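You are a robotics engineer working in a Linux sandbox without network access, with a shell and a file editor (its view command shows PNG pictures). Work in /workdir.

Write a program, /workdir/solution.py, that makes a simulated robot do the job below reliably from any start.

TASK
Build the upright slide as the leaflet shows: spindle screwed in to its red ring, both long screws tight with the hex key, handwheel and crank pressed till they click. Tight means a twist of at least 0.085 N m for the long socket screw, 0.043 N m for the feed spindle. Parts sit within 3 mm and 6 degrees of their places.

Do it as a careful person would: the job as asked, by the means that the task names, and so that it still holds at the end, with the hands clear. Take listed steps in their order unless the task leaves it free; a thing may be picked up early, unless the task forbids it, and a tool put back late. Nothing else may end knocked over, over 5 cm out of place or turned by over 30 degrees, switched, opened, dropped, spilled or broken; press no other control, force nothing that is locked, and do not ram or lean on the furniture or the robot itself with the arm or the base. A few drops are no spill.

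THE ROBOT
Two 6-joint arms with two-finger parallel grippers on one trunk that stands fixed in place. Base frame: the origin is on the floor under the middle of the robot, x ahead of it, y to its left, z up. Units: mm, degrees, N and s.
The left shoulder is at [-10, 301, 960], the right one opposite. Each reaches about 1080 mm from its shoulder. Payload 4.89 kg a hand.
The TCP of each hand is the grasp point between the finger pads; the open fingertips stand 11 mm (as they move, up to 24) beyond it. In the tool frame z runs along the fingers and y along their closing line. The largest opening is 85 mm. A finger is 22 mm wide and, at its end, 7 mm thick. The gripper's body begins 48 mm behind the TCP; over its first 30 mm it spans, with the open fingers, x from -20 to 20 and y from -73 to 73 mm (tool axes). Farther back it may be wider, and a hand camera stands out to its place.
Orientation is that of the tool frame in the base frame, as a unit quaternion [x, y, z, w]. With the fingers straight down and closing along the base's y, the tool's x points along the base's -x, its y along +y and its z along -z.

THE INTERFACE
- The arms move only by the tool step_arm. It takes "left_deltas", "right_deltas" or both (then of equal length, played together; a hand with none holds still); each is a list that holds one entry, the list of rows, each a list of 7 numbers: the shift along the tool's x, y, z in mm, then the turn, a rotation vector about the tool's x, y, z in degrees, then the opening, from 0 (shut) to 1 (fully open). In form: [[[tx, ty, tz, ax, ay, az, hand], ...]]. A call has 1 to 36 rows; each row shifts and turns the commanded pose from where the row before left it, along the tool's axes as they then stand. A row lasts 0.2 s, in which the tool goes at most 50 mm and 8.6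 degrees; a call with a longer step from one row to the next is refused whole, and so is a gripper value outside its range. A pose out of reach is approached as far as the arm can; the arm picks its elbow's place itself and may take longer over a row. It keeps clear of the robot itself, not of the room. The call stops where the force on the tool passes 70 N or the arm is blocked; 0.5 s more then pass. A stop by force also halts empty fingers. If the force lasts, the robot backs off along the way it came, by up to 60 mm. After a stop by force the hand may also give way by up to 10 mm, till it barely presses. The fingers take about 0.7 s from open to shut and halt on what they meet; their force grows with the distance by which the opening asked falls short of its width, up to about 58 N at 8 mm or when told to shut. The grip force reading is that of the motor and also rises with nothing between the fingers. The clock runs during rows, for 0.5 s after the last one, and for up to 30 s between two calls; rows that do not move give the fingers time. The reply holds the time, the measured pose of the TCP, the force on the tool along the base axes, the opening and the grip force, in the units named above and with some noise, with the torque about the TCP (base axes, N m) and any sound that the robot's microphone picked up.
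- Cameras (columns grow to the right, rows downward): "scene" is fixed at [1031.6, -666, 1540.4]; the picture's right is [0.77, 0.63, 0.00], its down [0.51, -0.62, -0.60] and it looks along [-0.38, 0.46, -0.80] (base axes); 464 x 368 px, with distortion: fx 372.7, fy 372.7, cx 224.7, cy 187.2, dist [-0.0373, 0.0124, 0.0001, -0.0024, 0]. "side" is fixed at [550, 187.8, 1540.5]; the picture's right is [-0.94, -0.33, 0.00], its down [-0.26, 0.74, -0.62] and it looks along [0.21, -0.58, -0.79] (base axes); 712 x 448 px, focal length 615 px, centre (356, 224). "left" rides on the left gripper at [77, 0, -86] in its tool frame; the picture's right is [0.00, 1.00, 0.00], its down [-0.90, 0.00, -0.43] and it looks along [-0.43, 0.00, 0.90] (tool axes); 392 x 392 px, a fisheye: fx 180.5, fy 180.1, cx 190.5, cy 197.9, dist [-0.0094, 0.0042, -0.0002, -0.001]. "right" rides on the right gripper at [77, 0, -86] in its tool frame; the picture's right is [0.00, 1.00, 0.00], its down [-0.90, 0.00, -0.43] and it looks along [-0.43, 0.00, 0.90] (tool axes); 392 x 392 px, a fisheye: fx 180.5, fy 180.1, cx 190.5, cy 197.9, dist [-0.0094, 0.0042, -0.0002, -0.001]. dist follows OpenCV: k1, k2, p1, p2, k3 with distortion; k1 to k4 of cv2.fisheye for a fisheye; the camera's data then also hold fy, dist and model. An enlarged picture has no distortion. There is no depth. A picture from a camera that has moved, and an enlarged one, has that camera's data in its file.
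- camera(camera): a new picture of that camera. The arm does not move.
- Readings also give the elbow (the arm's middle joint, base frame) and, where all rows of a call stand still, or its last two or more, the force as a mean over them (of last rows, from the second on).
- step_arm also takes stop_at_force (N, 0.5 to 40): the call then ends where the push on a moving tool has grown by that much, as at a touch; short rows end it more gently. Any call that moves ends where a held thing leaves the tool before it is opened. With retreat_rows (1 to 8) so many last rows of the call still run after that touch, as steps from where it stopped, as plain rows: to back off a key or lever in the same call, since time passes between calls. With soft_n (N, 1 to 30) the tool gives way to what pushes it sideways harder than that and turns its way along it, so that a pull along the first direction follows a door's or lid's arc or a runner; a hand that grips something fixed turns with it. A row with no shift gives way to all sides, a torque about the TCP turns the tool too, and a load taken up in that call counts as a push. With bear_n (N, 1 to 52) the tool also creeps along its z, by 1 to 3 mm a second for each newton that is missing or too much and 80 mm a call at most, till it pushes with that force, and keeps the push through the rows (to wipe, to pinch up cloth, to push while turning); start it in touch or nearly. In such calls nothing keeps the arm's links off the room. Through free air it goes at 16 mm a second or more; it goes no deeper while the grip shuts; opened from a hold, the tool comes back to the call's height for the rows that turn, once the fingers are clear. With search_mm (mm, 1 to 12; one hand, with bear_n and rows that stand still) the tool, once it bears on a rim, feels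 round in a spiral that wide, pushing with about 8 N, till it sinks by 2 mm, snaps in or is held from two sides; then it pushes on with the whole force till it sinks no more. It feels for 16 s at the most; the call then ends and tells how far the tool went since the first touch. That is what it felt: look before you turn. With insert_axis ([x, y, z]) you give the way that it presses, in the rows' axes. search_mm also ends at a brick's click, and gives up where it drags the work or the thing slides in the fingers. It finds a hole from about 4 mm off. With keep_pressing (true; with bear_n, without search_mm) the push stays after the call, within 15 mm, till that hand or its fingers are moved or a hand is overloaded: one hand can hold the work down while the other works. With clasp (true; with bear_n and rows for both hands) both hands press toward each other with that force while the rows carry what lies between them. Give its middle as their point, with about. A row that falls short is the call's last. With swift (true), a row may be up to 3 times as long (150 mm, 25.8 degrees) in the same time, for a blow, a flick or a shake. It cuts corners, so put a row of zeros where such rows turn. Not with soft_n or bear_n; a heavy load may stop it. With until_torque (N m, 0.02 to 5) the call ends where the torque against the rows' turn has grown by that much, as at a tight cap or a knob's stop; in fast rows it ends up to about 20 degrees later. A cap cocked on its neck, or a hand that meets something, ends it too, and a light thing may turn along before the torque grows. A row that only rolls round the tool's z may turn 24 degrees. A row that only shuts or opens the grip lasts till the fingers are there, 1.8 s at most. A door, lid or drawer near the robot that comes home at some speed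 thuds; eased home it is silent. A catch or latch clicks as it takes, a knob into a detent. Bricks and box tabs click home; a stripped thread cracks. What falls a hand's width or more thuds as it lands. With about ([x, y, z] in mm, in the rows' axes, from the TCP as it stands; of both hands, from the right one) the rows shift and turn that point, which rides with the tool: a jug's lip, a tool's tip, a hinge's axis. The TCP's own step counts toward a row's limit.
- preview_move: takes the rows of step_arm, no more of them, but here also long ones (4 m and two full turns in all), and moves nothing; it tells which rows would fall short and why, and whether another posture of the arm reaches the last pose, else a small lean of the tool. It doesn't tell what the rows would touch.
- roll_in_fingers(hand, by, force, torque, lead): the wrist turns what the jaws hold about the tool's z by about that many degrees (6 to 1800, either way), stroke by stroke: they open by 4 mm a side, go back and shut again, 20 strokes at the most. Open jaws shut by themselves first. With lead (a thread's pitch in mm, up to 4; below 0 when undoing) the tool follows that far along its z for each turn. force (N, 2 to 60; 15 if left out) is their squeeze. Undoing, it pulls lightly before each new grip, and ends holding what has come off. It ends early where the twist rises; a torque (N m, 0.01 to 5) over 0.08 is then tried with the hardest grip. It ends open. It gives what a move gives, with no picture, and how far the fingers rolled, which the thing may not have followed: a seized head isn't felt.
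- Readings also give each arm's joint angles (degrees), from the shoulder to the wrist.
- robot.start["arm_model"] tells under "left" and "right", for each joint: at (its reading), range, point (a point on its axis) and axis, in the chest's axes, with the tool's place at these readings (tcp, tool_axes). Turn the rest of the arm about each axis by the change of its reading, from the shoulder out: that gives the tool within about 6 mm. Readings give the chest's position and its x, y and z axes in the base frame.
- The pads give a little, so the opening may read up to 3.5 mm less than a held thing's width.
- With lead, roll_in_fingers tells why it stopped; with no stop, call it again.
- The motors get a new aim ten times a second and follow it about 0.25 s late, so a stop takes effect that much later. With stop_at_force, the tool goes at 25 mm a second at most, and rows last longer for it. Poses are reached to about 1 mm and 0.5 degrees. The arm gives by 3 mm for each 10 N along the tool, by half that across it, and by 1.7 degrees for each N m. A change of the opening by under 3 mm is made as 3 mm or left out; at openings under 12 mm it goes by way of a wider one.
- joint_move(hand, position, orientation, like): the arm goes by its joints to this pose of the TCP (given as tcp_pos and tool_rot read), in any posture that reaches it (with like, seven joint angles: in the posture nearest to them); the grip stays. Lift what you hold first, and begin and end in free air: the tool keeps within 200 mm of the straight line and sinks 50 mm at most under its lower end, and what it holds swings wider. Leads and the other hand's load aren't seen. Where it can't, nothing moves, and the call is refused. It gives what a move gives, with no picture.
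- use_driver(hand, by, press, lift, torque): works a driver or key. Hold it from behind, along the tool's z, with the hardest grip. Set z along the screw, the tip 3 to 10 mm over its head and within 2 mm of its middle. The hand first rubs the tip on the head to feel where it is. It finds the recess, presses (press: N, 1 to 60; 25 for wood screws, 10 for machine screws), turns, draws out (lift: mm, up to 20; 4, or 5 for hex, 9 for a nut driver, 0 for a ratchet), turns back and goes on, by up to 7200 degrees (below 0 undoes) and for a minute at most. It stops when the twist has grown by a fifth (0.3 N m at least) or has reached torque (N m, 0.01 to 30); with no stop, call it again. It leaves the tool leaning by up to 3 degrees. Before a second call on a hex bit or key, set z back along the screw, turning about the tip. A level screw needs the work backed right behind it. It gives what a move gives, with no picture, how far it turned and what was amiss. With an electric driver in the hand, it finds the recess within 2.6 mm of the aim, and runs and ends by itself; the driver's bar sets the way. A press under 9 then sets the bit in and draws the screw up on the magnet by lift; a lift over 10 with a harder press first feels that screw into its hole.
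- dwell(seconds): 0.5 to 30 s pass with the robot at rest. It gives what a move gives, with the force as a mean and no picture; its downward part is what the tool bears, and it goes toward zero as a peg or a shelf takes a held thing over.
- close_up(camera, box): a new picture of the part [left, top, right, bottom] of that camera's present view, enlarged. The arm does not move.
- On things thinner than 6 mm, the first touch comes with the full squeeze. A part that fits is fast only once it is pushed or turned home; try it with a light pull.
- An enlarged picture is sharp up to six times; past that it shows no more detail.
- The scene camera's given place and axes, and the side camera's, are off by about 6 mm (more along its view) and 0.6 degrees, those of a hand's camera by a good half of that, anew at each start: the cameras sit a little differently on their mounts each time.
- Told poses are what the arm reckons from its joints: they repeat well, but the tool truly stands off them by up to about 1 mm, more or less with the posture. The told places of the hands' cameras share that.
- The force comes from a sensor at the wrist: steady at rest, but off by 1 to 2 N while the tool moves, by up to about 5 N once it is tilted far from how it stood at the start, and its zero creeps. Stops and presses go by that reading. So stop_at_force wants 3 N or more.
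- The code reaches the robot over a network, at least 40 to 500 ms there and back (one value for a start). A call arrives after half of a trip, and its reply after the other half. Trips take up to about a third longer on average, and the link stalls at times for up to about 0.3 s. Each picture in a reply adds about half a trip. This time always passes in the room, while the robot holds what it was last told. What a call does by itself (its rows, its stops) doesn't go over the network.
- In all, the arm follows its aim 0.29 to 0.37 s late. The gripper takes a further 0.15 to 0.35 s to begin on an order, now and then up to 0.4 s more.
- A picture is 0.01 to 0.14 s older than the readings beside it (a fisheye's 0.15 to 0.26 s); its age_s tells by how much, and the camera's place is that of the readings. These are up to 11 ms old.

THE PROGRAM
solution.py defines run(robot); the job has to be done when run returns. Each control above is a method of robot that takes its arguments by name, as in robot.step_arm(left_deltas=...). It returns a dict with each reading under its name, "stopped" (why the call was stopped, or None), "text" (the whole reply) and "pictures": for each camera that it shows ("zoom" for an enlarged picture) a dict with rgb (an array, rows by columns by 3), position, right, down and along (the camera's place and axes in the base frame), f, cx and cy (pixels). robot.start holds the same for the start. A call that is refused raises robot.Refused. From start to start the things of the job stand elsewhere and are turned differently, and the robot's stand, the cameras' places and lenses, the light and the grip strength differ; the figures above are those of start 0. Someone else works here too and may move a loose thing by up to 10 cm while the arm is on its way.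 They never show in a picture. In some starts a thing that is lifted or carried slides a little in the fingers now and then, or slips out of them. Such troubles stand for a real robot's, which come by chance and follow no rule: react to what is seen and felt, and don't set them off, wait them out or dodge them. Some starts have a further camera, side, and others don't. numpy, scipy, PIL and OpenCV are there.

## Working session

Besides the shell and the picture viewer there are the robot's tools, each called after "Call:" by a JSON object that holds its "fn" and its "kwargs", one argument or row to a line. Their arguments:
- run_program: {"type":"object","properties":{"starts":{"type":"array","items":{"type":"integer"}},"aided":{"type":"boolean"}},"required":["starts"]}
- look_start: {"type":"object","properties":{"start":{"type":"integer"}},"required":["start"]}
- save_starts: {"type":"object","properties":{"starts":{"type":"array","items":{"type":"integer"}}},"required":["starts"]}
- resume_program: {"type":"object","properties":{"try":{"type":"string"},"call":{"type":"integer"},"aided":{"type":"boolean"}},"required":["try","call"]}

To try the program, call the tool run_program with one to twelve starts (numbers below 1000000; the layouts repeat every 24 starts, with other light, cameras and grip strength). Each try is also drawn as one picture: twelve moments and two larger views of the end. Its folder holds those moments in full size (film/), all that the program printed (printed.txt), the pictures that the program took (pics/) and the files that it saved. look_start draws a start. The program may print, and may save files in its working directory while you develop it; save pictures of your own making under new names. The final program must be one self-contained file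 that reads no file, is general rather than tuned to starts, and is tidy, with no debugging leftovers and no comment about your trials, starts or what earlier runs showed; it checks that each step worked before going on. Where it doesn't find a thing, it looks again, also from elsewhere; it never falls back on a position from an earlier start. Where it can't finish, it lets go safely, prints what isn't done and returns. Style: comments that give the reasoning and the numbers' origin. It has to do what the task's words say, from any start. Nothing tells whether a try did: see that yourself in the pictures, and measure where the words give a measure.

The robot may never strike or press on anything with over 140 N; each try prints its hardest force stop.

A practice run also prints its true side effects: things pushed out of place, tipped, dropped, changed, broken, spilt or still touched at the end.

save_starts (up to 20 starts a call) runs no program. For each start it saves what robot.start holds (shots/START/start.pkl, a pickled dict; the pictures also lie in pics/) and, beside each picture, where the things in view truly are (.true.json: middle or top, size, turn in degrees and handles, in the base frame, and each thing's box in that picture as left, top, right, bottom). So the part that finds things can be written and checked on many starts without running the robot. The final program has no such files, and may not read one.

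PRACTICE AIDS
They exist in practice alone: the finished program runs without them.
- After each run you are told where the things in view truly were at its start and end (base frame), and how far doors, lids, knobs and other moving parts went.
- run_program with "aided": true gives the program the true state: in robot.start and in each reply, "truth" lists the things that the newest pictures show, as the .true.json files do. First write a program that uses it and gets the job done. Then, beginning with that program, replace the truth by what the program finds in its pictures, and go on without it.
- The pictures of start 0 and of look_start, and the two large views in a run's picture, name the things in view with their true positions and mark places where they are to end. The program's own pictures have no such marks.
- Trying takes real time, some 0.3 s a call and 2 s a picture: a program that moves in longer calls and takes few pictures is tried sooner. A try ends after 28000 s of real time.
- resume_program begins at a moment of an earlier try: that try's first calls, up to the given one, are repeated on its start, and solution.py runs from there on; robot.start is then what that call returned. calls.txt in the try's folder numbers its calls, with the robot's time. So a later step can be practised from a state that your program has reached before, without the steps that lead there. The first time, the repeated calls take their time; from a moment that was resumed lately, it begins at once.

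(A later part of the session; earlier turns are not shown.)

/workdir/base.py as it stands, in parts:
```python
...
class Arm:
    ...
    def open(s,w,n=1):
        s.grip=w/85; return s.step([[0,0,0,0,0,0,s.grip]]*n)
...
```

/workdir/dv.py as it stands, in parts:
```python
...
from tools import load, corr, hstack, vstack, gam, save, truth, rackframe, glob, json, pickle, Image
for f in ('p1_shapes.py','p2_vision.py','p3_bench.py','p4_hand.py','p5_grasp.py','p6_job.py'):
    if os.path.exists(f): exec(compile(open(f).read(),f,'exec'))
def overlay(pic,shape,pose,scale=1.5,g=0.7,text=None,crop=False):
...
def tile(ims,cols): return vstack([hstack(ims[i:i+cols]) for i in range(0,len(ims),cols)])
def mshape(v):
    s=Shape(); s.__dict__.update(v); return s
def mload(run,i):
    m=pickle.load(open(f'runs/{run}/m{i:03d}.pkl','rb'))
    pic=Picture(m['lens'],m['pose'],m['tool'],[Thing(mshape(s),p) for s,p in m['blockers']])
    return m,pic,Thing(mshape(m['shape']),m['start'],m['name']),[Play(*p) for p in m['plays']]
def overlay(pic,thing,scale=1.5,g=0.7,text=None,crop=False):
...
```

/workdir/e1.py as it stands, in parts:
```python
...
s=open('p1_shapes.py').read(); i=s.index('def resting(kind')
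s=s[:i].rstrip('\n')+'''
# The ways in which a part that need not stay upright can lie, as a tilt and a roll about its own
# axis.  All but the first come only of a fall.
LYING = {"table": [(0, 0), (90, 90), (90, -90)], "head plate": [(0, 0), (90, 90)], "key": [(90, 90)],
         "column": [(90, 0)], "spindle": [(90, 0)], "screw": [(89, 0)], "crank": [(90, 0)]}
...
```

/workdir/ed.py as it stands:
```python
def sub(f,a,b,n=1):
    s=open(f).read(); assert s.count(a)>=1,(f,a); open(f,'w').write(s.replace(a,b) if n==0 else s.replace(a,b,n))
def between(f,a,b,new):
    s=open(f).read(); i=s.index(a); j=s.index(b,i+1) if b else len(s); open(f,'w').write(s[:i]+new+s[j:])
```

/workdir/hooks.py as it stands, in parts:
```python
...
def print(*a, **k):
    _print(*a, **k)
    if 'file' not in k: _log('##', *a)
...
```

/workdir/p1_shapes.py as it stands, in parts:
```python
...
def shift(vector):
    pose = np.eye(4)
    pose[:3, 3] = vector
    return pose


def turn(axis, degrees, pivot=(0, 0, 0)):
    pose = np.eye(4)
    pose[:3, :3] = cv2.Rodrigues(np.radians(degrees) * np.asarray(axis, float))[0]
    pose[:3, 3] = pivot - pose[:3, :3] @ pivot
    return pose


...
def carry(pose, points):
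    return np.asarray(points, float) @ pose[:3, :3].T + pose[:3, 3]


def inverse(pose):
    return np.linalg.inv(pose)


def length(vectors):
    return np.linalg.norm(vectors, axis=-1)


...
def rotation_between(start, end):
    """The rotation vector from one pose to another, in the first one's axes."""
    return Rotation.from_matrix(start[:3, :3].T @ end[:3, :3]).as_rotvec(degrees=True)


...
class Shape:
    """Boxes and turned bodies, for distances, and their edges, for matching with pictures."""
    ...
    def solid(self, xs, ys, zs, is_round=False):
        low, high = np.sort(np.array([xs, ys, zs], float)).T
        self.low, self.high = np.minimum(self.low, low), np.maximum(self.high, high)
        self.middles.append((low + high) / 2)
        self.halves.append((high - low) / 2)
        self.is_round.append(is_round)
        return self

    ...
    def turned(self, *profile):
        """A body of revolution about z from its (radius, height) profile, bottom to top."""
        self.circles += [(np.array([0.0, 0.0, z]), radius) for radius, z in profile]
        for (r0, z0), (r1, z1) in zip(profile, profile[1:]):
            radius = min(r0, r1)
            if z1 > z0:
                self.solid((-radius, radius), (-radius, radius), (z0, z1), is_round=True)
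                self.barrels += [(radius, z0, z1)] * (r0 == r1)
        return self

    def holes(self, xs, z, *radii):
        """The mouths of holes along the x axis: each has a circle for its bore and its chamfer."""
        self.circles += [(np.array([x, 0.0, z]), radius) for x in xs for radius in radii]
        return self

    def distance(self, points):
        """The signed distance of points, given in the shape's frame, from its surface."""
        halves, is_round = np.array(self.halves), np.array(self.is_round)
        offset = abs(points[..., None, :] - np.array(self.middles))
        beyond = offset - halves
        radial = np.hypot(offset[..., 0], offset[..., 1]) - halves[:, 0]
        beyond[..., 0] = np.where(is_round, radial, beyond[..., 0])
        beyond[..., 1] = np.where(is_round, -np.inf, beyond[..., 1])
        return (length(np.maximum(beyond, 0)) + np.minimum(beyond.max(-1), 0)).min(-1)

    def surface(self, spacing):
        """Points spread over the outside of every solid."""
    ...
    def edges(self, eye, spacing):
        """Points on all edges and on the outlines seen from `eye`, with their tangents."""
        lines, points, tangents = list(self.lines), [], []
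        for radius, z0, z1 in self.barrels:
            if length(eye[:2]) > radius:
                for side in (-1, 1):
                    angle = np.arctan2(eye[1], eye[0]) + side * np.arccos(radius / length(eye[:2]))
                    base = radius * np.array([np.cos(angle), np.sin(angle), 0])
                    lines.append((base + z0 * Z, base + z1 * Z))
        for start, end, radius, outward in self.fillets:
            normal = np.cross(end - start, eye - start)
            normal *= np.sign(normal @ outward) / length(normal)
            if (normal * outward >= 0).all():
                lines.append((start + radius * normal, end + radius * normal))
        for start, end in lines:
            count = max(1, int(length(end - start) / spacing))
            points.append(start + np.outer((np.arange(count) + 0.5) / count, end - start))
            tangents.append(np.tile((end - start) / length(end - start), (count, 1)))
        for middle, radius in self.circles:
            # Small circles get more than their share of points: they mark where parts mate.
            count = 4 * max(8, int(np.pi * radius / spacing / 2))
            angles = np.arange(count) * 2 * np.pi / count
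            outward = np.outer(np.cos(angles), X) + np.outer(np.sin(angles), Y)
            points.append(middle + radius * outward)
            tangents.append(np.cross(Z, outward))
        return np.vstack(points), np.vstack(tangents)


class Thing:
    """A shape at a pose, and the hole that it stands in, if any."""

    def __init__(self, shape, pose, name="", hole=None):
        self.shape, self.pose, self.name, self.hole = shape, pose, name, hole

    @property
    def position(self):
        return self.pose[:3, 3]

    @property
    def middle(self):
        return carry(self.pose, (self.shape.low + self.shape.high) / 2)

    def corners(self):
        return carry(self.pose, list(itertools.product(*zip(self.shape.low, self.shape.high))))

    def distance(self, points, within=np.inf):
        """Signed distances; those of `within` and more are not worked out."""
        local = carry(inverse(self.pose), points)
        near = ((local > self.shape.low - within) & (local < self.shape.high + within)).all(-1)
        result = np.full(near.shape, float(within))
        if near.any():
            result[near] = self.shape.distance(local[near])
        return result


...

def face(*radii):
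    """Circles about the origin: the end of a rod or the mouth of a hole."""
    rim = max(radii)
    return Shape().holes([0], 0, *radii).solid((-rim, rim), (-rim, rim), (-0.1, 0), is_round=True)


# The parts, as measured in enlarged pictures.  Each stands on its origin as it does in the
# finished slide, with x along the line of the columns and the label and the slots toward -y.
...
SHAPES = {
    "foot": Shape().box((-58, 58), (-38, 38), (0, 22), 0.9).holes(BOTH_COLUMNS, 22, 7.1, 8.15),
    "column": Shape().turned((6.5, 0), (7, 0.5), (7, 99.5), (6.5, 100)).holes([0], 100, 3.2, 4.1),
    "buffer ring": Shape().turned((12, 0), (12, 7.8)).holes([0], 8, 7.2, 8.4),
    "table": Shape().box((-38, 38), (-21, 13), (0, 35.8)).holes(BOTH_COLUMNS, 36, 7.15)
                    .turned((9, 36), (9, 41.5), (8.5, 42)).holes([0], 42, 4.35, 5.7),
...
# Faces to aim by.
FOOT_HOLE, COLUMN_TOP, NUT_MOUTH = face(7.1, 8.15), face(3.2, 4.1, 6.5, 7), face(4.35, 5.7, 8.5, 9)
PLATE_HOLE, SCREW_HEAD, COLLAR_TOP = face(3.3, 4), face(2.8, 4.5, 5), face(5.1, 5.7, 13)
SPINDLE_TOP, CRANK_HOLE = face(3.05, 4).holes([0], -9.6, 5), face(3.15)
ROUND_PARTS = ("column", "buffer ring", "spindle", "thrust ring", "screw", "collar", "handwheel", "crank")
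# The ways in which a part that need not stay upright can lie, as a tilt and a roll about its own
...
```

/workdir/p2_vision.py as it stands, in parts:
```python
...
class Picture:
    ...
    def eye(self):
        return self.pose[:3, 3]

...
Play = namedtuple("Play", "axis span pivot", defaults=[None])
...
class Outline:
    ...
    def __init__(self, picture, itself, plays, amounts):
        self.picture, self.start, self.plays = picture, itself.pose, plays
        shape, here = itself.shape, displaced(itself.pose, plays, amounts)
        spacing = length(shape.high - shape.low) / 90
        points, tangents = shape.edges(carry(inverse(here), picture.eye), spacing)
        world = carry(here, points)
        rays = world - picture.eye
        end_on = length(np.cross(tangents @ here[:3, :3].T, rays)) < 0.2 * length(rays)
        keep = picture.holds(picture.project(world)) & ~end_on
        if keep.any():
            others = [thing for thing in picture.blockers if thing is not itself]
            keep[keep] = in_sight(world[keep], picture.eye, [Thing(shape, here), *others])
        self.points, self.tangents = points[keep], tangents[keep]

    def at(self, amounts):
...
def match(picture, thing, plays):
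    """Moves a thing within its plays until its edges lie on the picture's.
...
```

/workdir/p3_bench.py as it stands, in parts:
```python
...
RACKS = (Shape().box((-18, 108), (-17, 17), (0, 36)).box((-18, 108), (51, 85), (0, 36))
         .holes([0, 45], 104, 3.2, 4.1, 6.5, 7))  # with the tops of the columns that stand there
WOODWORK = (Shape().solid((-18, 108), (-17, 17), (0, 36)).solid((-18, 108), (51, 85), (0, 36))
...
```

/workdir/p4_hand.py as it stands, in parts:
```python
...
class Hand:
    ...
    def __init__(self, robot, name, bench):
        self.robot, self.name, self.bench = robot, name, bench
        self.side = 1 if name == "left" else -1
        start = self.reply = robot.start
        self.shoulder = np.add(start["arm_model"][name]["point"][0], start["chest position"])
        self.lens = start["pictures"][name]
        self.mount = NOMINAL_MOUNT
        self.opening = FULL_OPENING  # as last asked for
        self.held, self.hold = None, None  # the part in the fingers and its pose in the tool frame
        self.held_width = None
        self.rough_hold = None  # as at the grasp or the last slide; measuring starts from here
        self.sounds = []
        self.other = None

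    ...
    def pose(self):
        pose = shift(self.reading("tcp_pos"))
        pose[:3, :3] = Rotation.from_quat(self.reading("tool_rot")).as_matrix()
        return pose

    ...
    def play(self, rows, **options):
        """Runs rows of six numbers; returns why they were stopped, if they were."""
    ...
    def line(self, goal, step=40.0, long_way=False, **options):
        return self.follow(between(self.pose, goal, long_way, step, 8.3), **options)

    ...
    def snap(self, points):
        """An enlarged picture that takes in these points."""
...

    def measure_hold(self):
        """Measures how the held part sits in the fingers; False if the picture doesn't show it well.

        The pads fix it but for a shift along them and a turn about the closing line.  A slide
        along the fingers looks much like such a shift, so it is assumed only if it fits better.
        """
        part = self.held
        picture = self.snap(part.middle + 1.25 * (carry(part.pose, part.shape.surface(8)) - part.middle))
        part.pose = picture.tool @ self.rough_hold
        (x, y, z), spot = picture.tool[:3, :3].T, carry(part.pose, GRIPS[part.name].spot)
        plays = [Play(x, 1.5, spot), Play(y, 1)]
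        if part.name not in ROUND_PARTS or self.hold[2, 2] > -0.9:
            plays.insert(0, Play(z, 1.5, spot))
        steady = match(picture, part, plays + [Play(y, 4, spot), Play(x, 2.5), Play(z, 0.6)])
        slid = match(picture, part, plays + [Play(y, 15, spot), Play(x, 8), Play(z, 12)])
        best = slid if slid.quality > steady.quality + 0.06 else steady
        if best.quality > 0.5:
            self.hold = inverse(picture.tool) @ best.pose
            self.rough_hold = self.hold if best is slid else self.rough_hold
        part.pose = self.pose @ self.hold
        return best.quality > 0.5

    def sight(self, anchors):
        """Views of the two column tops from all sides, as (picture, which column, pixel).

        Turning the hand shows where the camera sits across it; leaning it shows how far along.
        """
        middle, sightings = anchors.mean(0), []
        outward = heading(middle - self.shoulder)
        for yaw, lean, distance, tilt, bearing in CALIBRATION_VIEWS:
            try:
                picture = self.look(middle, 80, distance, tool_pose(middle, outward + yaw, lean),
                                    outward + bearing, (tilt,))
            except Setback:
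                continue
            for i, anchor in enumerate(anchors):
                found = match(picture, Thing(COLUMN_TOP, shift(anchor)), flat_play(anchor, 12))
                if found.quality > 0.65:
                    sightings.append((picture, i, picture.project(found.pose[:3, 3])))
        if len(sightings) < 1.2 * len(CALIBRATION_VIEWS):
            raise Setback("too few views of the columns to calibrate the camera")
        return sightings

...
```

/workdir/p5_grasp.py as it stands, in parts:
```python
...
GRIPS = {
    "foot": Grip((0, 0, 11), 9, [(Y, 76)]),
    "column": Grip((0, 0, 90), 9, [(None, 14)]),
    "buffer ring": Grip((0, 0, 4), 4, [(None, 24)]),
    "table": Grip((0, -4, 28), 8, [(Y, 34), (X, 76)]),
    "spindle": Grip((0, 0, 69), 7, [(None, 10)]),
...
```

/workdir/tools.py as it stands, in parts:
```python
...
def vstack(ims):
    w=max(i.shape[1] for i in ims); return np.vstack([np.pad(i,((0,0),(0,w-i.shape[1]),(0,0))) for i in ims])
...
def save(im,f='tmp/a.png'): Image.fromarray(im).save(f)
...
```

View /workdir/tmp/v.png

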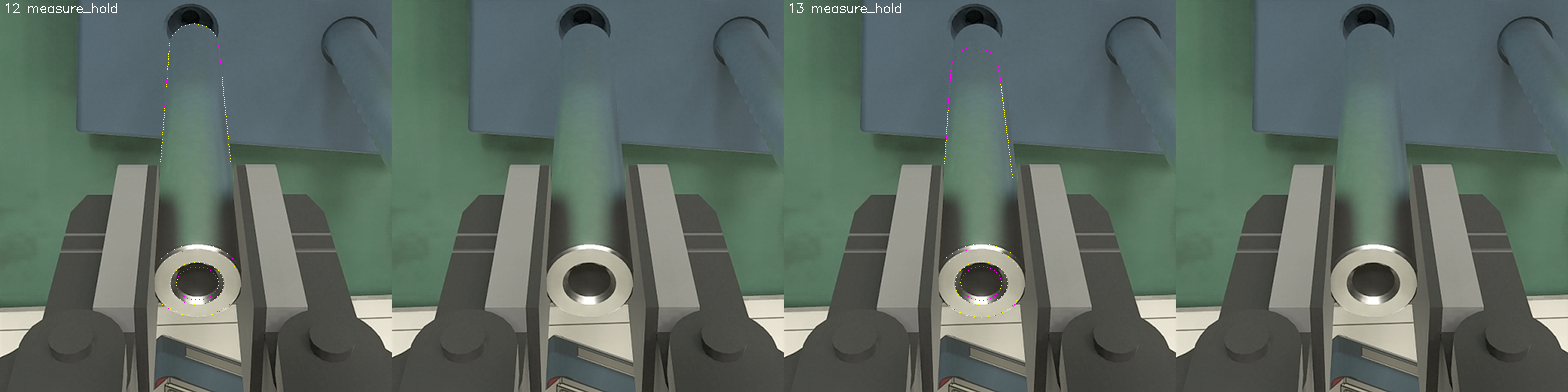

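```bash
cd /workdir && cat > holdset.py <<'E'
from dv import *
import re
def cases(runs):
    out=[]
    for d in sorted(sum((glob.glob(f'runs/{r}') for r in runs),[])):
        run=d[5:]; fresh=False; pair=[]
        for l in open(d+'/log.txt'):
            if '] pick (' in l: fresh=True
            m=re.search(r'match(\d+) measure_hold (.*) q(\S+)',l)
            if m: pair.append((int(m.group(1)),m.group(2),float(m.group(3))))
            elif '] measure_hold' in l:
                if fresh and pair: out.append((run,*pair[0],pair[-1][2]))
                fresh=False; pair=[]
    return out
def get(c):
    m,pic,th,pl=mload(c[0],c[1]); th.shape=SHAPES[th.name]; pic.blockers=pic.blockers[:1]; return m,pic,th,pl
if __name__=='__main__':
    C=cases(['025*','028*','029*']); from collections import defaultdict; D=defaultdict(list)
    for c in C: D[c[2]].append(c)
    for k,v in D.items():
        q=np.array([c[3:] for c in v]); print(k,len(v),'steady',np.percentile(q[:,0],[0,50,100]),'gain',np.sort(q[:,1]-q[:,0])[-5:])
E
python3 holdset.py
cat > e5.py <<'E'
from ed import *
f='p1_shapes.py'
sub(f,"self.circles += [(np.array([0.0, 0.0, z]), radius) for radius, z in profile]","self.circles += [(np.array([0.0, 0.0, z]), radius, 0) for radius, z in profile]")
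between(f,"    def holes(self","    def distance(self, points):",'''    def holes(self, xs, z, bore, mouth=None):
        """Holes along the x axis; where the mouth is chamfered, the bore begins that much deeper."""
        circles = [(bore, 0)] if mouth is None else [(bore, mouth - bore), (mouth, 0)]
        self.circles += [(np.array([x, 0.0, z]), *circle) for x in xs for circle in circles]
        return self

''')
sub(f,'''        for middle, radius in self.circles:
''','''        for middle, radius, depth in self.circles:
            middle = middle + depth * (eye - middle) * [1, 1, 0] / max(eye[2] - middle[2], 20)  # as it is seen
''')
between(f,"def face(*radii):","# The parts, as measured",'''def face(*rims, bore=()):
    """Circles about the origin: the rims at the end of a rod and the mouth of a hole."""
    outer = max(*rims, *bore, 0)
    shape = Shape().solid((-outer, outer), (-outer, outer), (-0.1, 0), is_round=True)
    for circles in [*zip(rims), *[bore] * bool(bore)]:
        shape.holes([0], 0, *circles)
    return shape


''')
between(f,"FOOT_HOLE, COLUMN_TOP, NUT","ROUND_PARTS =",'''FOOT_HOLE, PLATE_HOLE, CRANK_HOLE = face(bore=(7.1, 8.15)), face(bore=(3.3, 4)), face(3.15)
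COLUMN_TOP, NUT_MOUTH = face(6.5, 7, bore=(3.2, 4.1)), face(8.5, 9, bore=(4.35, 5.7))
SCREW_HEAD, COLLAR_TOP = face(2.8, 4.5, 5), face(13, bore=(5.1, 5.7))
SPINDLE_TOP = face(3.05, 4).holes([0], -9.6, 5)
''')
sub('p3_bench.py',".holes([0, 45], 104, 3.2, 4.1, 6.5, 7))  # with the tops of the columns that stand there",".holes([0, 45], 104, 3.2, 4.1).holes([0, 45], 104, 6.5, 7))  # with the columns that stand there")
sub('dv.py',"s.__dict__.update(v); return s","s.__dict__.update(v); s.circles=[(*c,0)[:3] for c in s.circles]; return s")
E
python3 e5.py
cat > t_sunk.py <<'E'
from holdset import *
C=cases(['025*','028*','029*'])
for kind in ('column','buffer ring','thrust ring','collar','table','head plate','foot','handwheel'):
    cs=[c for c in C if c[2]==kind][::1][:10]; base=list(SHAPES[kind].circles); L=[get(c) for c in cs]; row=[]
    for k in (0,0.5,1,1.4):
        SHAPES[kind].circles=[(m,r,d*k) for m,r,d in base]
        row.append(np.mean([match(pic,th,pl).quality for m,pic,th,pl in L]))
    print(kind,len(cs),np.array(row).round(3))
E
python3 t_sunk.py
```

```text
column 29 steady [0.55 0.8  0.89] gain [0.06 0.08 0.16 0.27 0.29]
buffer ring 17 steady [0.79 0.82 0.87] gain [0.02 0.02 0.02 0.05 0.05]
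table 6 steady [0.93 0.94 0.95] gain [-0.01  0.    0.    0.    0.  ]
spindle 3 steady [0.88 0.88 0.9 ] gain [-0.08 -0.01  0.  ]
thrust ring 3 steady [0.85 0.86 0.86] gain [0.   0.   0.01]
head plate 3 steady [0.85 0.85 0.89] gain [-0.04 -0.02 -0.01]
screw 4 steady [0.86 0.89 0.93] gain [-0.01  0.    0.01  0.01]
key 2 steady [0.77 0.82 0.88] gain [0.01 0.12]
foot 14 steady [0.86 0.92 0.93] gain [0.   0.01 0.03 0.05 0.05]
collar 2 steady [0.84 0.88 0.91] gain [0.   0.07]
handwheel 1 steady [0.96 0.96 0.96] gain [-0.01]
crank 3 steady [0.76 0.86 0.98] gain [-0.06  0.01  0.04]
column 10 [0.79 0.85 0.87 0.87]
buffer ring 10 [0.83 0.9  0.93 0.88]
thrust ring 3 [0.86 0.95 0.97 0.93]
collar 2 [0.87 0.91 0.93 0.91]
table 6 [0.94 0.96 0.96 0.95]
head plate 3 [0.86 0.88 0.89 0.89]
foot 10 [0.91 0.94 0.94 0.94]
handwheel 1 [0.96 0.96 0.96 0.96]
```

```bash
cd /workdir && cat > t_h2.py <<'E'
from holdset import *
C=cases(['025*','028*','029*']); ims=[]
for c in C:
    if c[4]-c[3]>0.055:
        m,pic,th,pl=get(c); a=match(pic,th,pl); m2,_,_,pl2=mload(c[0],c[1]+1); b=match(pic,th,pl2)
        print(c,'new: steady %.2f'%a.quality,a.amounts,'slid %.2f'%b.quality,b.amounts)
        if c[4]-c[3]>0.1:
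            for r in (a,b): ims.append(overlay(pic,Thing(th.shape,r.pose),scale=1,text=f'{c[0]} {c[1]}'))
save(tile(ims,4),'tmp/v.png')
E
python3 t_h2.py
```

```text
('025_start0', 63, 'key', 0.77, 0.89) new: steady 0.90 [ 0.2  -0.19  0.06 -0.39  0.03  0.04] slid 0.91 [ 0.12 -0.19  0.04 -0.14 -0.56  0.66]
('025_start27', 10, 'column', 0.56, 0.83) new: steady 0.71 [ 0.23  0.53 -1.42 -1.4  -0.07] slid 0.92 [ 0.39  0.5  -4.36 -1.12 -1.33]
('025_start34', 16, 'column', 0.6, 0.76) new: steady 0.63 [-0.28 -0.75 -0.29 -0.53 -0.03] slid 0.81 [-0.63 -0.84 -3.42 -0.51 -0.44]
('029_start30', 12, 'column', 0.75, 0.81) new: steady 0.82 [-0.23  0.17  0.22 -0.29 -0.05] slid 0.90 [ 0.26  0.1  -3.71 -2.52  1.61]
('029_start32', 7, 'column', 0.55, 0.84) new: steady 0.57 [-0.52  0.25 -0.36  0.2   0.02] slid 0.92 [-0.4   0.56 -0.28  0.69 13.23]
('029_start35', 8, 'collar', 0.84, 0.91) new: steady 0.92 [ 0.02 -0.1   0.95 -0.06  0.05] slid 0.93 [ 0.03 -0.11 -0.96 -0.91  1.43]
('029_start35', 18, 'column', 0.77, 0.85) new: steady 0.85 [-0.17 -0.02  0.04  0.02 -0.02] slid 0.84 [-0.17 -0.04 -0.12  0.44 -0.52]
```

View /workdir/tmp/v.png

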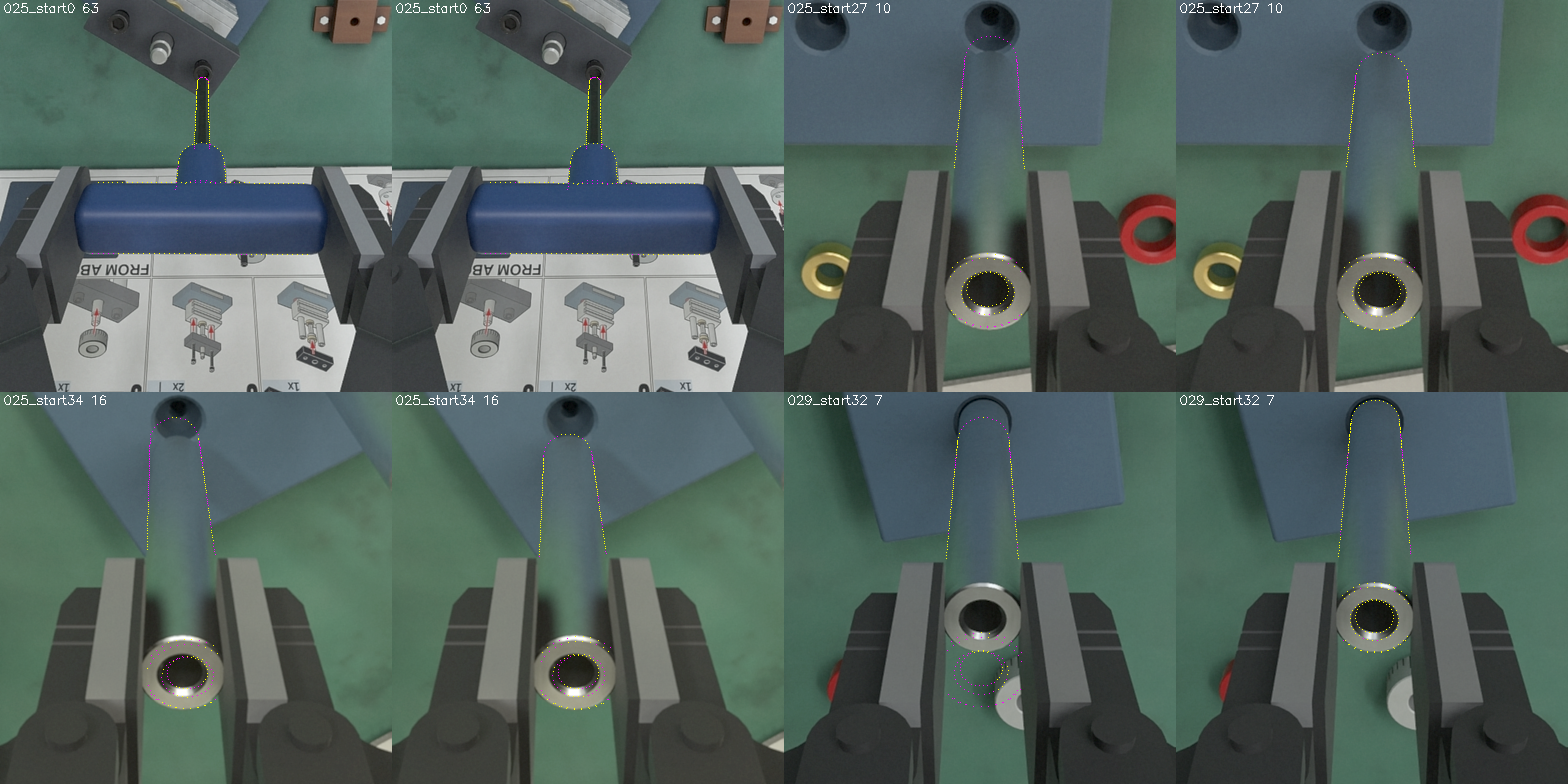

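```bash
cd /workdir && cat > e6.py <<'E'
from ed import *
sub('p2_vision.py','''        self.points, self.tangents = points[keep], tangents[keep]
''','''        keep = np.flatnonzero(keep)
        if shape.is_rod and len(keep) >= 20:
            # Its far end shows few edges but fixes its lean, so the ends and the rest count alike.
            band = np.digitize(points[keep, 2], [2, shape.high[2] - 3])
            keep = np.concatenate([np.resize(keep[band == i], np.bincount(band).max())
                                   for i in range(3) if (band == i).sum() >= 6])
        self.points, self.tangents = points[keep], tangents[keep]
''')
sub('p1_shapes.py','''    def distance(self, points):
        """The signed''','''    @property
    def is_rod(self):
        return np.argmax(self.high - self.low) == 2

    def distance(self, points):
        """The signed''')
between('p4_hand.py',"    def measure_hold(self):","    def sight(self",'''    def measure_hold(self, is_at_seat=False):
        """Measures how the held part sits in the fingers; False if the picture doesn't show it well."""
        part = self.held
        points = carry(part.pose, part.shape.surface(8))
        picture = self.snap(part.middle + 1.25 * (np.vstack([points, points - 6 * Z]) - part.middle))
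        # At its seat, a rod's tip is hidden or may be taken for the rim of the hole.
        is_tip_seen = not (is_at_seat and part.shape.is_rod)
        part.pose = picture.tool @ (self.rough_hold if is_tip_seen else self.hold)
        found = match_held(picture, part, GRIPS[part.name].spot, is_tip_seen)
        if found.quality > 0.5:
            self.hold = inverse(picture.tool) @ found.pose
        part.pose = self.pose @ self.hold
        return found.quality > 0.5

''')
sub('p4_hand.py',"self.rough_hold = None  # as at the grasp or the last slide; measuring starts from here","self.rough_hold = None  # as at the grasp; measuring starts from here, so errors don't add up")
s=open('p3_bench.py').read()
s+='''

def match_held(picture, part, spot, may_have_turned):
    """Matches a part that the pads hold at a spot: as it was grasped, slid down, or anyhow.

    The pads leave it a shift along them and a turn about the closing line.  From the camera, a
    slide down looks much like a shift across, so the plainest account that fits is taken.
    """
    (x, y, z), spot = picture.tool[:3, :3].T, carry(part.pose, spot)
    slight = [Play(x, 1.5, spot), Play(y, 1)] * may_have_turned
    if may_have_turned and (part.name not in ROUND_PARTS or part.pose[:3, 2] @ z > -0.9):
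        slight.insert(0, Play(z, 1.5, spot))
    lean = [Play(y, 4, spot), Play(x, 1.2)] * may_have_turned
    accounts = [(0, lean + [Play(z, 0.6)]), (0.03, lean + [Play(-Z, 20)])]
    accounts += [(0.1, [Play(y, 15, spot), Play(x, 8), Play(z, 15)])] * may_have_turned
    results = []
    for doubt, plays in accounts:
        found = match(picture, part, slight + plays)
        strain = ((found.amounts / [play.span for play in slight + plays]) ** 2).sum()
        results.append((found.quality - doubt - 0.02 * strain, found))
    return max(results, key=lambda result: result[0])[1]
'''
open('p3_bench.py','w').write(s)
E
python3 e6.py
cat > t_h3.py <<'E'
from holdset import *
C=cases(['025*','028*','029*']); C=C[int(sys.argv[1])::2]; bad=0
def tipd(a,b,tool): return tool[:3,:3].T@(a[:3,3]-b[:3,3])
for c in C:
    m,pic,th,pl=get(c); spot=GRIPS[th.name].spot; start=th.pose; x,y,z=pic.tool[:3,:3].T; t0=time.time()
    r=match_held(pic,th,spot,True); dt=time.time()-t0; d0=tipd(r.pose,start,pic.tool); row=[]
    ref=r.pose; sp=carry(ref,spot); big=th.shape.high[2]>20
    for P in [shift(2*Z),shift(4*Z),shift((12 if big else 6)*Z),turn(y,3,sp),turn(y,-3,sp),turn(y,8,sp)@shift(3*Z),shift(3*x+3*Z)]:
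        th.pose=P@ref; q=match_held(pic,th,spot,True); e=tipd(q.pose,ref,pic.tool); row.append(f'{e[0]:5.1f}/{e[2]:4.1f}')
    print(f'{c[0][2:]:10s}{c[1]:4d} {c[2]:12s} q{r.quality:.2f} {d0[0]:5.1f}{d0[1]:5.1f}{d0[2]:5.1f} tilt {length(rotation_between(start,ref)):4.1f} |',*row,f'{dt:.1f}s',flush=True)
E
(timeout 560 python3 t_h3.py 0 > tmp/a.txt 2>&1 & timeout 560 python3 t_h3.py 1 > tmp/b.txt 2>&1; wait); cat tmp/a.txt tmp/b.txt | sort -k3,4
```

```text
5_start0    17 buffer ring  q0.93  -0.4  0.1 -0.1 tilt  1.0 |  -0.2/ 0.1  -0.2/ 0.1  -0.1/ 0.0   0.2/-0.0  -0.3/-0.0   0.4/-0.2  -0.3/ 0.3 1.0s
5_start0    24 buffer ring  q0.93  -0.4  0.1 -0.0 tilt  0.9 |  -0.1/-0.0  -0.1/-0.0  -0.1/-0.0   0.2/-0.0  -0.2/ 0.0  -0.2/ 0.3   2.6/-3.1 1.0s
5_start25   17 buffer ring  q0.94  -0.5  0.2 -0.1 tilt  1.1 |   0.1/-0.3   0.0/-0.3   0.1/-0.3   0.2/ 0.0  -0.2/-0.1   0.3/-0.6   2.5/-3.1 0.9s
5_start25   22 buffer ring  q0.95  -0.1  0.1 -1.4 tilt  0.4 |  -0.1/ 0.1  -0.1/ 0.1  -0.1/ 0.1   0.1/ 0.0  -0.1/ 0.1  -0.4/ 0.7  -0.7/ 0.7 1.0s
5_start34   23 buffer ring  q0.91  -0.6 -0.0 -0.1 tilt  2.1 |  -0.1/ 0.1  -0.0/ 0.1  -0.0/ 0.1   0.1/-0.0  -0.1/ 0.0  -0.0/ 0.1   2.6/-3.1 1.1s
5_start34   28 buffer ring  q0.93  -0.4  0.0 -0.1 tilt  1.3 |  -0.0/ 0.1  -0.0/ 0.1  -0.0/ 0.0   0.2/ 0.0  -0.4/ 0.3   0.2/ 0.1   0.2/ 0.1 0.9s
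5_start45   20 buffer ring  q0.95  -0.6  0.0 -0.1 tilt  0.5 |   0.1/-0.2   0.1/-0.2   0.1/-0.2   0.1/-0.0  -0.3/-0.0   0.4/-0.3   2.3/-3.1 1.0s
5_start45   25 buffer ring  q0.94  -0.5  0.1 -0.1 tilt  0.8 |   0.1/-0.2   0.1/-0.2   0.1/-0.2   0.2/-0.0  -0.3/-0.0   0.3/-0.1   2.4/-3.1 1.0s
9_start32   19 buffer ring  q0.93  -0.2 -0.0 -0.0 tilt  1.2 |  -0.0/-0.0  -0.0/-0.0  -0.1/-0.0   0.2/-0.0  -0.2/-0.0   0.4/-0.1   2.5/-3.1 0.8s
9_start33   29 buffer ring  q0.98  -0.1  0.2 -1.1 tilt  0.6 |  -0.1/ 0.1  -0.1/ 0.1  -0.1/ 0.1   0.2/ 0.0  -0.1/ 0.1   0.1/ 0.2  -0.2/ 0.5 1.0s
9_start36    8 buffer ring  q0.93   0.3  0.2  0.0 tilt  0.0 |   0.0/ 0.0   0.0/ 0.0   0.0/-0.0   0.0/-0.0  -0.0/ 0.0   1.8/ 1.4   1.3/-2.0 0.7s
9_start36   24 buffer ring  q0.92  -0.5  0.2 -0.1 tilt  0.6 |  -0.0/-0.1  -0.1/-0.1  -0.0/-0.1   0.1/-0.0  -0.4/-0.0   0.1/-0.0   2.5/-3.1 0.9s
9_start39   45 buffer ring  q0.91  -0.1  0.0 -1.6 tilt  0.4 |  -0.1/ 0.1  -0.2/ 0.1  -0.1/ 0.0   0.1/ 0.0  -0.4/ 0.2   0.1/ 0.3   2.5/-3.1 1.0s
9_start42   23 buffer ring  q0.91  -0.2  0.2 -0.0 tilt  2.1 |   0.0/ 0.1   0.0/ 0.1   0.0/ 0.0   0.1/-0.0  -0.1/ 0.0   0.2/-0.1  -0.3/ 0.2 0.9s
9_start51   19 buffer ring  q0.95  -0.2 -0.2 -0.6 tilt  0.6 |  -0.2/ 0.1  -0.1/ 0.1  -0.1/ 0.1   0.1/ 0.0  -0.2/ 0.1  -0.1/ 0.2  -0.6/ 0.7 0.9s
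9_start58   17 buffer ring  q0.91  -0.2  0.1 -0.8 tilt  0.2 |  -0.2/ 0.2  -0.1/ 0.1  -0.1/ 0.2   0.1/ 0.0  -0.3/-0.0  -0.0/ 0.3   2.6/-3.1 1.1s
9_start69   21 buffer ring  q0.93  -0.7 -0.0 -0.1 tilt  0.4 |  -0.1/-0.1  -0.1/-0.1  -0.1/-0.2   0.1/-0.1  -0.3/-0.0   0.5/-0.5   2.5/-3.1 1.0s
9_start35    8 collar       q0.92   0.0 -0.1  0.1 tilt  0.4 |  -0.1/ 0.2  -0.1/ 0.2  -0.1/ 0.2   0.0/-0.1  -0.1/ 0.0  -1.0/ 1.4  -0.9/ 1.2 0.8s
8_start0    15 collar       q0.94  -0.4  0.1 -0.1 tilt  0.6 |  -0.1/ 0.0  -0.1/ 0.0  -0.1/ 0.0   0.1/-0.0  -0.2/ 0.0  -0.0/ 0.0   0.0/-0.1 0.8s
5_start34   16 column       q0.61  -6.4  0.2 -0.3 tilt  3.8 |   0.1/-0.4   0.1/-0.4   0.7/-1.0  -0.0/-0.0  -0.1/-0.0  11.3/ 2.8   1.2/-3.2 0.6s
5_start27   10 column       q0.65   5.5  0.1 -0.2 tilt  3.5 |   1.1/-2.0   0.7/-1.2   0.8/-1.3   0.6/-0.1   0.4/-1.3 -12.8/-1.5   2.1/-4.9 0.7s
9_start30   12 column       q0.81   0.1  0.5 -0.1 tilt  0.3 |   0.0/-0.2   0.0/-0.2   0.1/-0.2   0.0/-0.0  -0.0/-0.0   5.5/ 1.3   6.7/-3.1 0.6s
9_start42   18 column       q0.82   5.9  1.1 -0.2 tilt  3.7 |   0.5/-0.4   0.5/-0.4  -5.9/-0.6   0.4/-0.1  -6.2/ 0.0   1.2/-2.6   1.3/-3.0 0.5s
9_start35   18 column       q0.83   0.0  0.3 -0.0 tilt  0.2 |   0.1/-0.1   0.1/-0.1   0.1/-0.2   0.0/-0.0   0.0/-0.0   5.7/ 0.8   6.0/-3.1 0.7s
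9_start42   13 column       q0.83   5.3  0.4 -0.2 tilt  3.2 |   0.8/-0.5   0.8/-0.5   0.8/-0.5   1.0/-0.1  -5.9/ 0.0   1.5/-2.8   1.6/-3.1 0.6s
9_start51    9 column       q0.83   5.3  0.5 -0.2 tilt  3.4 |   0.4/-0.2   0.2/-0.2   0.4/-0.3   0.9/-0.1  -0.0/-0.0   1.4/-2.2   1.5/-3.0 0.8s
5_start25   12 column       q0.84  -0.9 -0.1 -0.2 tilt  0.2 |   0.6/-1.7   0.1/-0.2   0.1/-0.3   0.0/-0.0  -0.0/-0.0   5.3/ 0.7   1.1/-3.1 0.4s
9_start51   14 column       q0.84   4.5 -0.0 -0.2 tilt  3.0 |   0.1/-0.2   0.1/-0.2   0.1/-0.3   0.1/-0.0   0.0/-0.0   0.6/-1.5   1.1/-3.0 0.7s
9_start36   19 column       q0.85   4.4  0.7 -0.2 tilt  2.8 |   0.2/-0.4   0.2/-0.4   0.2/-0.4   0.1/-0.0   0.0/-0.1  -3.0/-0.4   1.0/-3.1 0.7s
9_start35   13 column       q0.86   0.1 -0.4  0.1 tilt  0.1 |   0.6/-1.7   4.6/ 0.2   4.6/ 0.1   0.0/ 0.0  -0.0/-0.0   6.1/ 0.8   6.2/-3.1 0.7s
9_start36   14 column       q0.86   4.9  0.3 -0.1 tilt  3.0 |   0.2/-0.2   0.2/-0.2   0.2/-0.2   0.2/-0.0   0.0/-0.0  -4.6/-0.4   1.9/-3.1 0.7s
5_start0    12 column       q0.87  -0.1  0.0 -0.0 tilt  0.1 |   0.6/-1.7   0.1/-0.2   0.1/-0.2   0.0/-0.0  -0.0/-0.0   5.4/ 0.7   1.1/-3.1 0.8s
9_start33   19 column       q0.87   4.6  0.1 -0.1 tilt  2.8 |   0.2/-0.2   0.2/-0.3   0.2/-0.3   0.6/-0.0   0.0/-0.0   1.6/-2.6   1.8/-3.0 0.6s
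9_start39   40 column       q0.87   4.3 -0.2 -0.2 tilt  2.8 |   0.2/-0.3   0.2/-0.3   0.3/-0.3   0.3/-0.0  -0.1/-0.0  -3.2/-0.3  -3.2/-3.0 0.6s
9_start33   24 column       q0.88  -0.1  0.3 -0.1 tilt  0.2 |   0.1/-0.2   0.1/-0.2   0.0/-0.2   0.0/-0.0  -0.0/-0.0   5.9/ 0.5   1.1/-3.0 0.6s
5_start25    7 column       q0.89   4.2 -0.1 -0.1 tilt  2.7 |   0.1/-0.3   0.1/-0.3   0.2/-0.4   0.2/-0.0  -0.0/-0.0  -4.5/-0.8  -3.2/-3.0 0.9s
9_start32   14 column       q0.89   0.2  0.2 -0.0 tilt  0.2 |   0.0/-0.1   0.0/-0.1   0.1/-0.1   0.0/ 0.0  -0.0/-0.0   5.5/ 0.7   1.0/-3.0 0.7s
5_start0     7 column       q0.90  -0.1  0.1 -0.0 tilt  0.1 |   0.6/-1.7   0.1/-0.2   0.1/-0.2   0.0/-0.0  -0.0/-0.0   5.6/ 0.7   1.1/-3.1 0.8s
9_start69   11 column       q0.90   4.4 -0.3 -0.1 tilt  2.6 |   0.1/-0.3   0.2/-0.3   0.2/-0.3   0.1/-0.0   0.0/-0.0  -3.5/-0.6   1.0/-3.0 0.7s
5_start45   10 column       q0.91  -0.7 -0.6 -0.1 tilt  0.4 |   0.5/-1.8   5.1/ 0.4   0.1/-0.3   0.0/-0.0  -0.0/-0.0   5.9/ 1.0   1.0/-3.1 0.7s
9_start30    7 column       q0.91  -0.1  0.6 -0.1 tilt  0.2 |   0.1/-0.2   0.1/-0.3   0.1/-0.3   0.0/-0.0  -0.0/-0.0   5.0/ 0.7   1.1/-3.1 0.6s
9_start69   16 column       q0.91  -0.4  0.3 -0.1 tilt  0.2 |   0.1/-0.2   0.1/-0.2   0.1/-0.2   0.0/-0.0  -0.0/-0.0   6.2/ 0.5   1.0/-3.0 0.7s
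9_start39   35 column       q0.92  -0.1  0.3 -0.1 tilt  0.2 |   0.6/-1.7   0.0/-0.1   0.0/-0.2   0.0/ 0.0  -0.0/-0.0   4.8/ 0.9   1.1/-3.1 0.5s
5_start34    7 column       q0.93   5.6  0.5 -1.0 tilt  3.0 |  -0.2/-0.1   0.5/-0.0   0.5/-0.1   1.5/-0.1   0.0/-0.0   1.0/-0.1   1.5/-3.0 0.7s
5_start45   15 column       q0.94  -0.6 -0.6 -0.1 tilt  0.4 |   0.6/-1.8   0.1/-0.3   0.1/-0.3   0.0/-0.0  -0.0/-0.0   5.2/ 0.8   1.0/-3.1 0.7s
9_start32    7 column       q0.94  -0.1  1.3 14.2 tilt  0.5 |   0.6/-1.8   0.0/-0.1   0.1/-0.1   0.0/ 0.0  -0.0/-0.0   1.5/-0.3   1.0/-3.1 0.6s
9_start58    7 column       q0.94   0.2  0.1  2.5 tilt  0.1 |   0.6/-1.7   0.0/-0.1   0.1/-0.1   0.0/ 0.0  -0.0/-0.0   0.1/-0.4   1.1/-3.1 0.6s
9_start58   12 column       q0.95  -0.1 -0.1 -0.1 tilt  0.2 |   0.6/-1.7   0.1/-0.2   0.1/-0.2   0.0/-0.0   0.0/-0.0   4.6/ 0.6   1.1/-3.0 0.7s
9_start33   14 crank        q0.77  -0.3  0.0 -0.1 tilt  0.2 |   0.0/-0.1   0.0/-0.1   0.1/-0.1  -0.1/-0.2   0.1/ 0.1  -2.6/-2.7   1.5/-2.6 0.7s
9_start42    8 crank        q0.81  -0.5  0.5 -0.1 tilt  0.6 |   0.1/-0.2   0.1/-0.2   0.7/-0.3   0.0/-0.1   0.0/ 0.0   0.9/-0.7   1.5/-2.6 0.8s
8_start0    27 crank        q0.98  -0.1  0.1 -0.1 tilt  0.4 |  -0.0/ 0.0  -0.0/ 0.0  -0.0/ 0.0  -0.1/ 0.2  -0.0/ 0.0  -1.0/ 1.1  -1.2/ 1.3 0.6s
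9_start35    4 foot         q0.92  -0.3 -0.2 -0.0 tilt  0.3 |  -0.1/ 0.1  -0.1/ 0.1  -0.1/ 0.1   0.0/-0.0  -0.2/ 0.1  -0.2/ 0.3  -0.2/ 0.2 0.6s
9_start69    4 foot         q0.93  -0.7 -0.0 -0.3 tilt  0.3 |   0.9/-1.6   0.1/-0.5   0.1/-0.5   0.1/-0.1  -0.2/-0.1   1.1/-1.1   1.2/-1.5 0.6s
9_start39    4 foot         q0.94  -0.5 -0.3 -0.0 tilt  0.2 |  -0.1/ 0.0  -0.1/ 0.1  -0.1/ 0.0  -0.0/-0.0  -0.1/ 0.0   0.0/-0.2   0.0/-0.2 0.5s
9_start39   13 foot         q0.94  -0.7 -0.3 -0.1 tilt  0.3 |   0.1/-0.3   0.1/-0.2   0.1/-0.3   0.0/-0.1  -0.1/-0.0   0.1/-0.3   0.2/-0.4 0.8s
9_start39   16 foot         q0.94  -0.7 -0.2 -0.1 tilt  0.2 |  -0.0/-0.1  -0.0/-0.1   0.0/-0.1  -0.0/-0.1  -0.1/ 0.0   0.1/-0.4   0.1/-0.3 0.8s
9_start39   25 foot         q0.94  -0.4 -0.2 -0.1 tilt  0.2 |   0.1/-0.3   0.1/-0.3   0.1/-0.3   0.0/-0.1  -0.1/ 0.0   0.2/-0.4   0.3/-0.6 0.5s
9_start33    9 foot         q0.95  -0.4  0.1 -0.1 tilt  0.3 |  -0.1/ 0.0  -0.1/ 0.0  -0.2/-0.1  -0.0/-0.0  -0.2/ 0.0  -0.2/ 0.1  -0.1/ 0.0 0.6s
9_start39   10 foot         q0.95  -1.2 -0.3 -0.2 tilt  0.2 |  -0.0/-0.2  -0.0/-0.2   0.0/-0.3  -0.1/-0.1  -0.2/ 0.0   0.0/-0.3   0.1/-0.4 0.6s
9_start39   19 foot         q0.95  -0.7 -0.2 -0.1 tilt  0.1 |  -0.1/ 0.0  -0.0/-0.1   0.0/-0.2  -0.0/-0.0  -0.1/ 0.0   0.1/-0.2  -0.1/ 0.0 0.6s
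9_start39   22 foot         q0.95  -1.0 -0.3 -0.1 tilt  0.2 |  -0.1/-0.0  -0.1/-0.0  -0.1/-0.1  -0.1/-0.0  -0.1/ 0.0  -0.1/-0.1  -0.0/-0.2 0.6s
9_start39   28 foot         q0.95  -0.8 -0.3 -0.1 tilt  0.3 |  -0.1/-0.0  -0.1/ 0.1  -0.0/-0.1  -0.1/-0.0  -0.1/ 0.0   0.0/-0.2  -0.1/-0.0 0.6s
5_start45    4 foot         q0.96   0.2 -0.0 -0.8 tilt  0.4 |   0.0/ 0.0   0.0/ 0.0   0.8/-0.6   0.2/ 0.0  -0.4/ 0.3   0.1/-0.1   0.7/-0.6 0.6s
9_start36    4 foot         q0.96  -0.9  0.1 -0.1 tilt  0.4 |  -0.1/-0.0  -0.1/-0.1  -0.1/-0.1  -0.0/-0.0  -0.2/ 0.0  -0.1/-0.1  -0.1/-0.1 0.6s
9_start39    7 foot         q0.96  -1.1 -0.3 -0.1 tilt  0.2 |  -0.2/ 0.0  -0.2/ 0.0  -0.1/-0.0  -0.1/-0.0  -0.2/ 0.0  -0.1/-0.2  -0.1/-0.1 0.7s
8_start0    21 handwheel    q0.96  -0.0  0.0 -0.2 tilt  0.4 |   0.4/-0.4   0.4/-0.4   0.4/-0.4   0.2/-0.2   0.0/-0.1   0.5/-0.6   0.5/-0.6 0.9s
5_start0    48 head plate   q0.88  -0.2 -0.1 -0.0 tilt  0.3 |  -0.3/ 0.3  -0.2/ 0.3  -0.2/ 0.3   0.0/-0.0  -0.1/ 0.0   0.0/-0.1   2.9/-3.0 0.9s
5_start25   50 head plate   q0.87  -1.0  0.1 -0.2 tilt  0.4 |   0.1/-0.3   0.1/-0.3   0.1/-0.3  -0.0/-0.1  -0.1/ 0.0   0.2/-0.4   2.8/-3.0 0.8s
5_start45   49 head plate   q0.91  -0.7  0.0 -0.1 tilt  0.3 |  -0.2/ 0.1  -0.2/ 0.1  -0.2/ 0.1  -0.0/-0.0  -0.2/ 0.1  -0.6/ 0.6  -0.6/ 0.6 0.9s
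5_start45   64 key          q0.92   4.1 -0.1 -0.1 tilt  2.4 |   0.7/-1.8   0.0/ 0.1   0.0/ 0.0   0.1/ 0.0  -0.0/-0.0   4.8/ 0.3   1.2/-3.0 0.6s
5_start0    63 key          q0.93   4.1  0.6 -0.1 tilt  2.3 |   0.4/ 0.0   0.4/ 0.0   0.4/-0.0   1.8/-0.1  -0.0/-0.0   4.6/ 0.3   2.8/-3.0 0.4s
5_start45   54 screw        q0.82  -0.6 -0.3 -0.1 tilt  0.3 |   4.2/-0.1   4.2/-0.2   4.2/-0.2   4.2/-0.1  -0.0/-0.0  15.0/-0.5   5.1/-3.1 0.8s
5_start45   59 screw        q0.85  -1.1 -0.1 -0.0 tilt  0.5 |   0.6/-1.8   0.0/-0.0   5.0/-0.2   0.0/ 0.0  -0.0/-0.0  -0.1/ 0.3   1.0/-3.1 0.7s
5_start0    58 screw        q0.88  -1.1 -0.0 -0.1 tilt  0.4 |   0.0/-0.1   0.0/-0.1   5.9/-0.4   0.1/ 0.0  -0.0/-0.0   5.9/ 0.4   1.1/-3.1 0.7s
5_start0    53 screw        q0.91  -1.2 -0.2 -0.1 tilt  0.3 |   0.6/-1.8   0.0/-0.1   0.0/-0.2   0.1/-0.0  -0.1/-0.0   5.0/ 0.4   1.0/-3.1 0.7s
5_start0    36 spindle      q0.90  -0.3 -0.2 -0.1 tilt  0.1 |   0.7/-1.7   0.1/-0.1   2.7/-18.0   0.0/ 0.0   0.0/-0.0   1.3/-3.0   1.3/-3.1 1.0s
5_start25   38 spindle      q0.92  -0.4  0.4 -0.2 tilt  0.3 |   0.7/-1.7   0.1/-0.2   0.1/-0.2   0.0/-0.0   0.0/-0.0   5.4/ 1.3   1.2/-3.1 0.9s
5_start45   37 spindle      q0.92  -0.2  0.1 -0.1 tilt  0.2 |   0.0/-0.1   0.0/-0.1   0.1/-0.2   0.6/ 0.0  -0.0/-0.0  -5.6/ 0.3   1.2/-3.1 0.9s
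5_start0    31 table        q0.96  -0.4  0.2 -0.1 tilt  0.3 |   0.0/-0.1   0.0/-0.1   0.0/-0.1   0.1/-0.0  -0.1/-0.0   0.1/-0.1   0.1/-0.2 0.6s
5_start25   26 table        q0.96  -0.4  0.1 -0.2 tilt  0.1 |   0.2/-0.3   0.2/-0.3   0.2/-0.3   0.1/-0.1  -0.0/-0.1   0.3/-0.4   0.3/-0.4 0.7s
5_start45   32 table        q0.96   0.1 -0.0 -0.0 tilt  0.0 |   0.1/-0.1   0.1/-0.1   0.1/-0.1   0.1/-0.0  -0.1/-0.0   0.1/-0.1   0.1/-0.2 0.7s
9_start33    6 table        q0.96  -0.6  0.3 -0.1 tilt  0.2 |   0.1/-0.1   0.1/-0.1   0.1/-0.1   0.1/-0.1  -0.1/-0.0   0.1/-0.2   0.1/-0.2 0.6s
5_start25   33 table        q0.97  -0.5  0.0 -0.3 tilt  0.1 |   0.2/-0.4   0.2/-0.4   0.2/-0.4   0.1/-0.1  -0.1/-0.1   0.2/-0.4   0.2/-0.4 0.8s
5_start34   35 table        q0.97  -0.4 -0.2 -0.1 tilt  0.1 |   0.1/-0.2   0.1/-0.2   0.1/-0.2   0.1/-0.1  -0.1/-0.0   0.1/-0.2   0.1/-0.2 0.7s
5_start0    42 thrust ring  q0.96  -0.4 -0.0 -0.1 tilt  0.5 |  -0.1/ 0.1  -0.1/ 0.1  -0.1/ 0.1   0.0/-0.0  -0.1/ 0.1  -0.2/ 0.2   2.5/-3.0 0.9s
5_start25   44 thrust ring  q0.98  -0.7  0.1 -0.2 tilt  0.7 |   0.1/-0.1   0.1/-0.1   0.1/-0.1   0.1/-0.1  -0.1/ 0.0   0.2/-0.3   2.5/-3.0 1.0s
5_start45   43 thrust ring  q0.96  -0.5  0.0 -0.1 tilt  0.7 |  -0.0/-0.0  -0.0/-0.0  -0.0/-0.0   0.1/-0.0  -0.1/ 0.0   0.1/-0.1   2.4/-3.1 1.0s
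```

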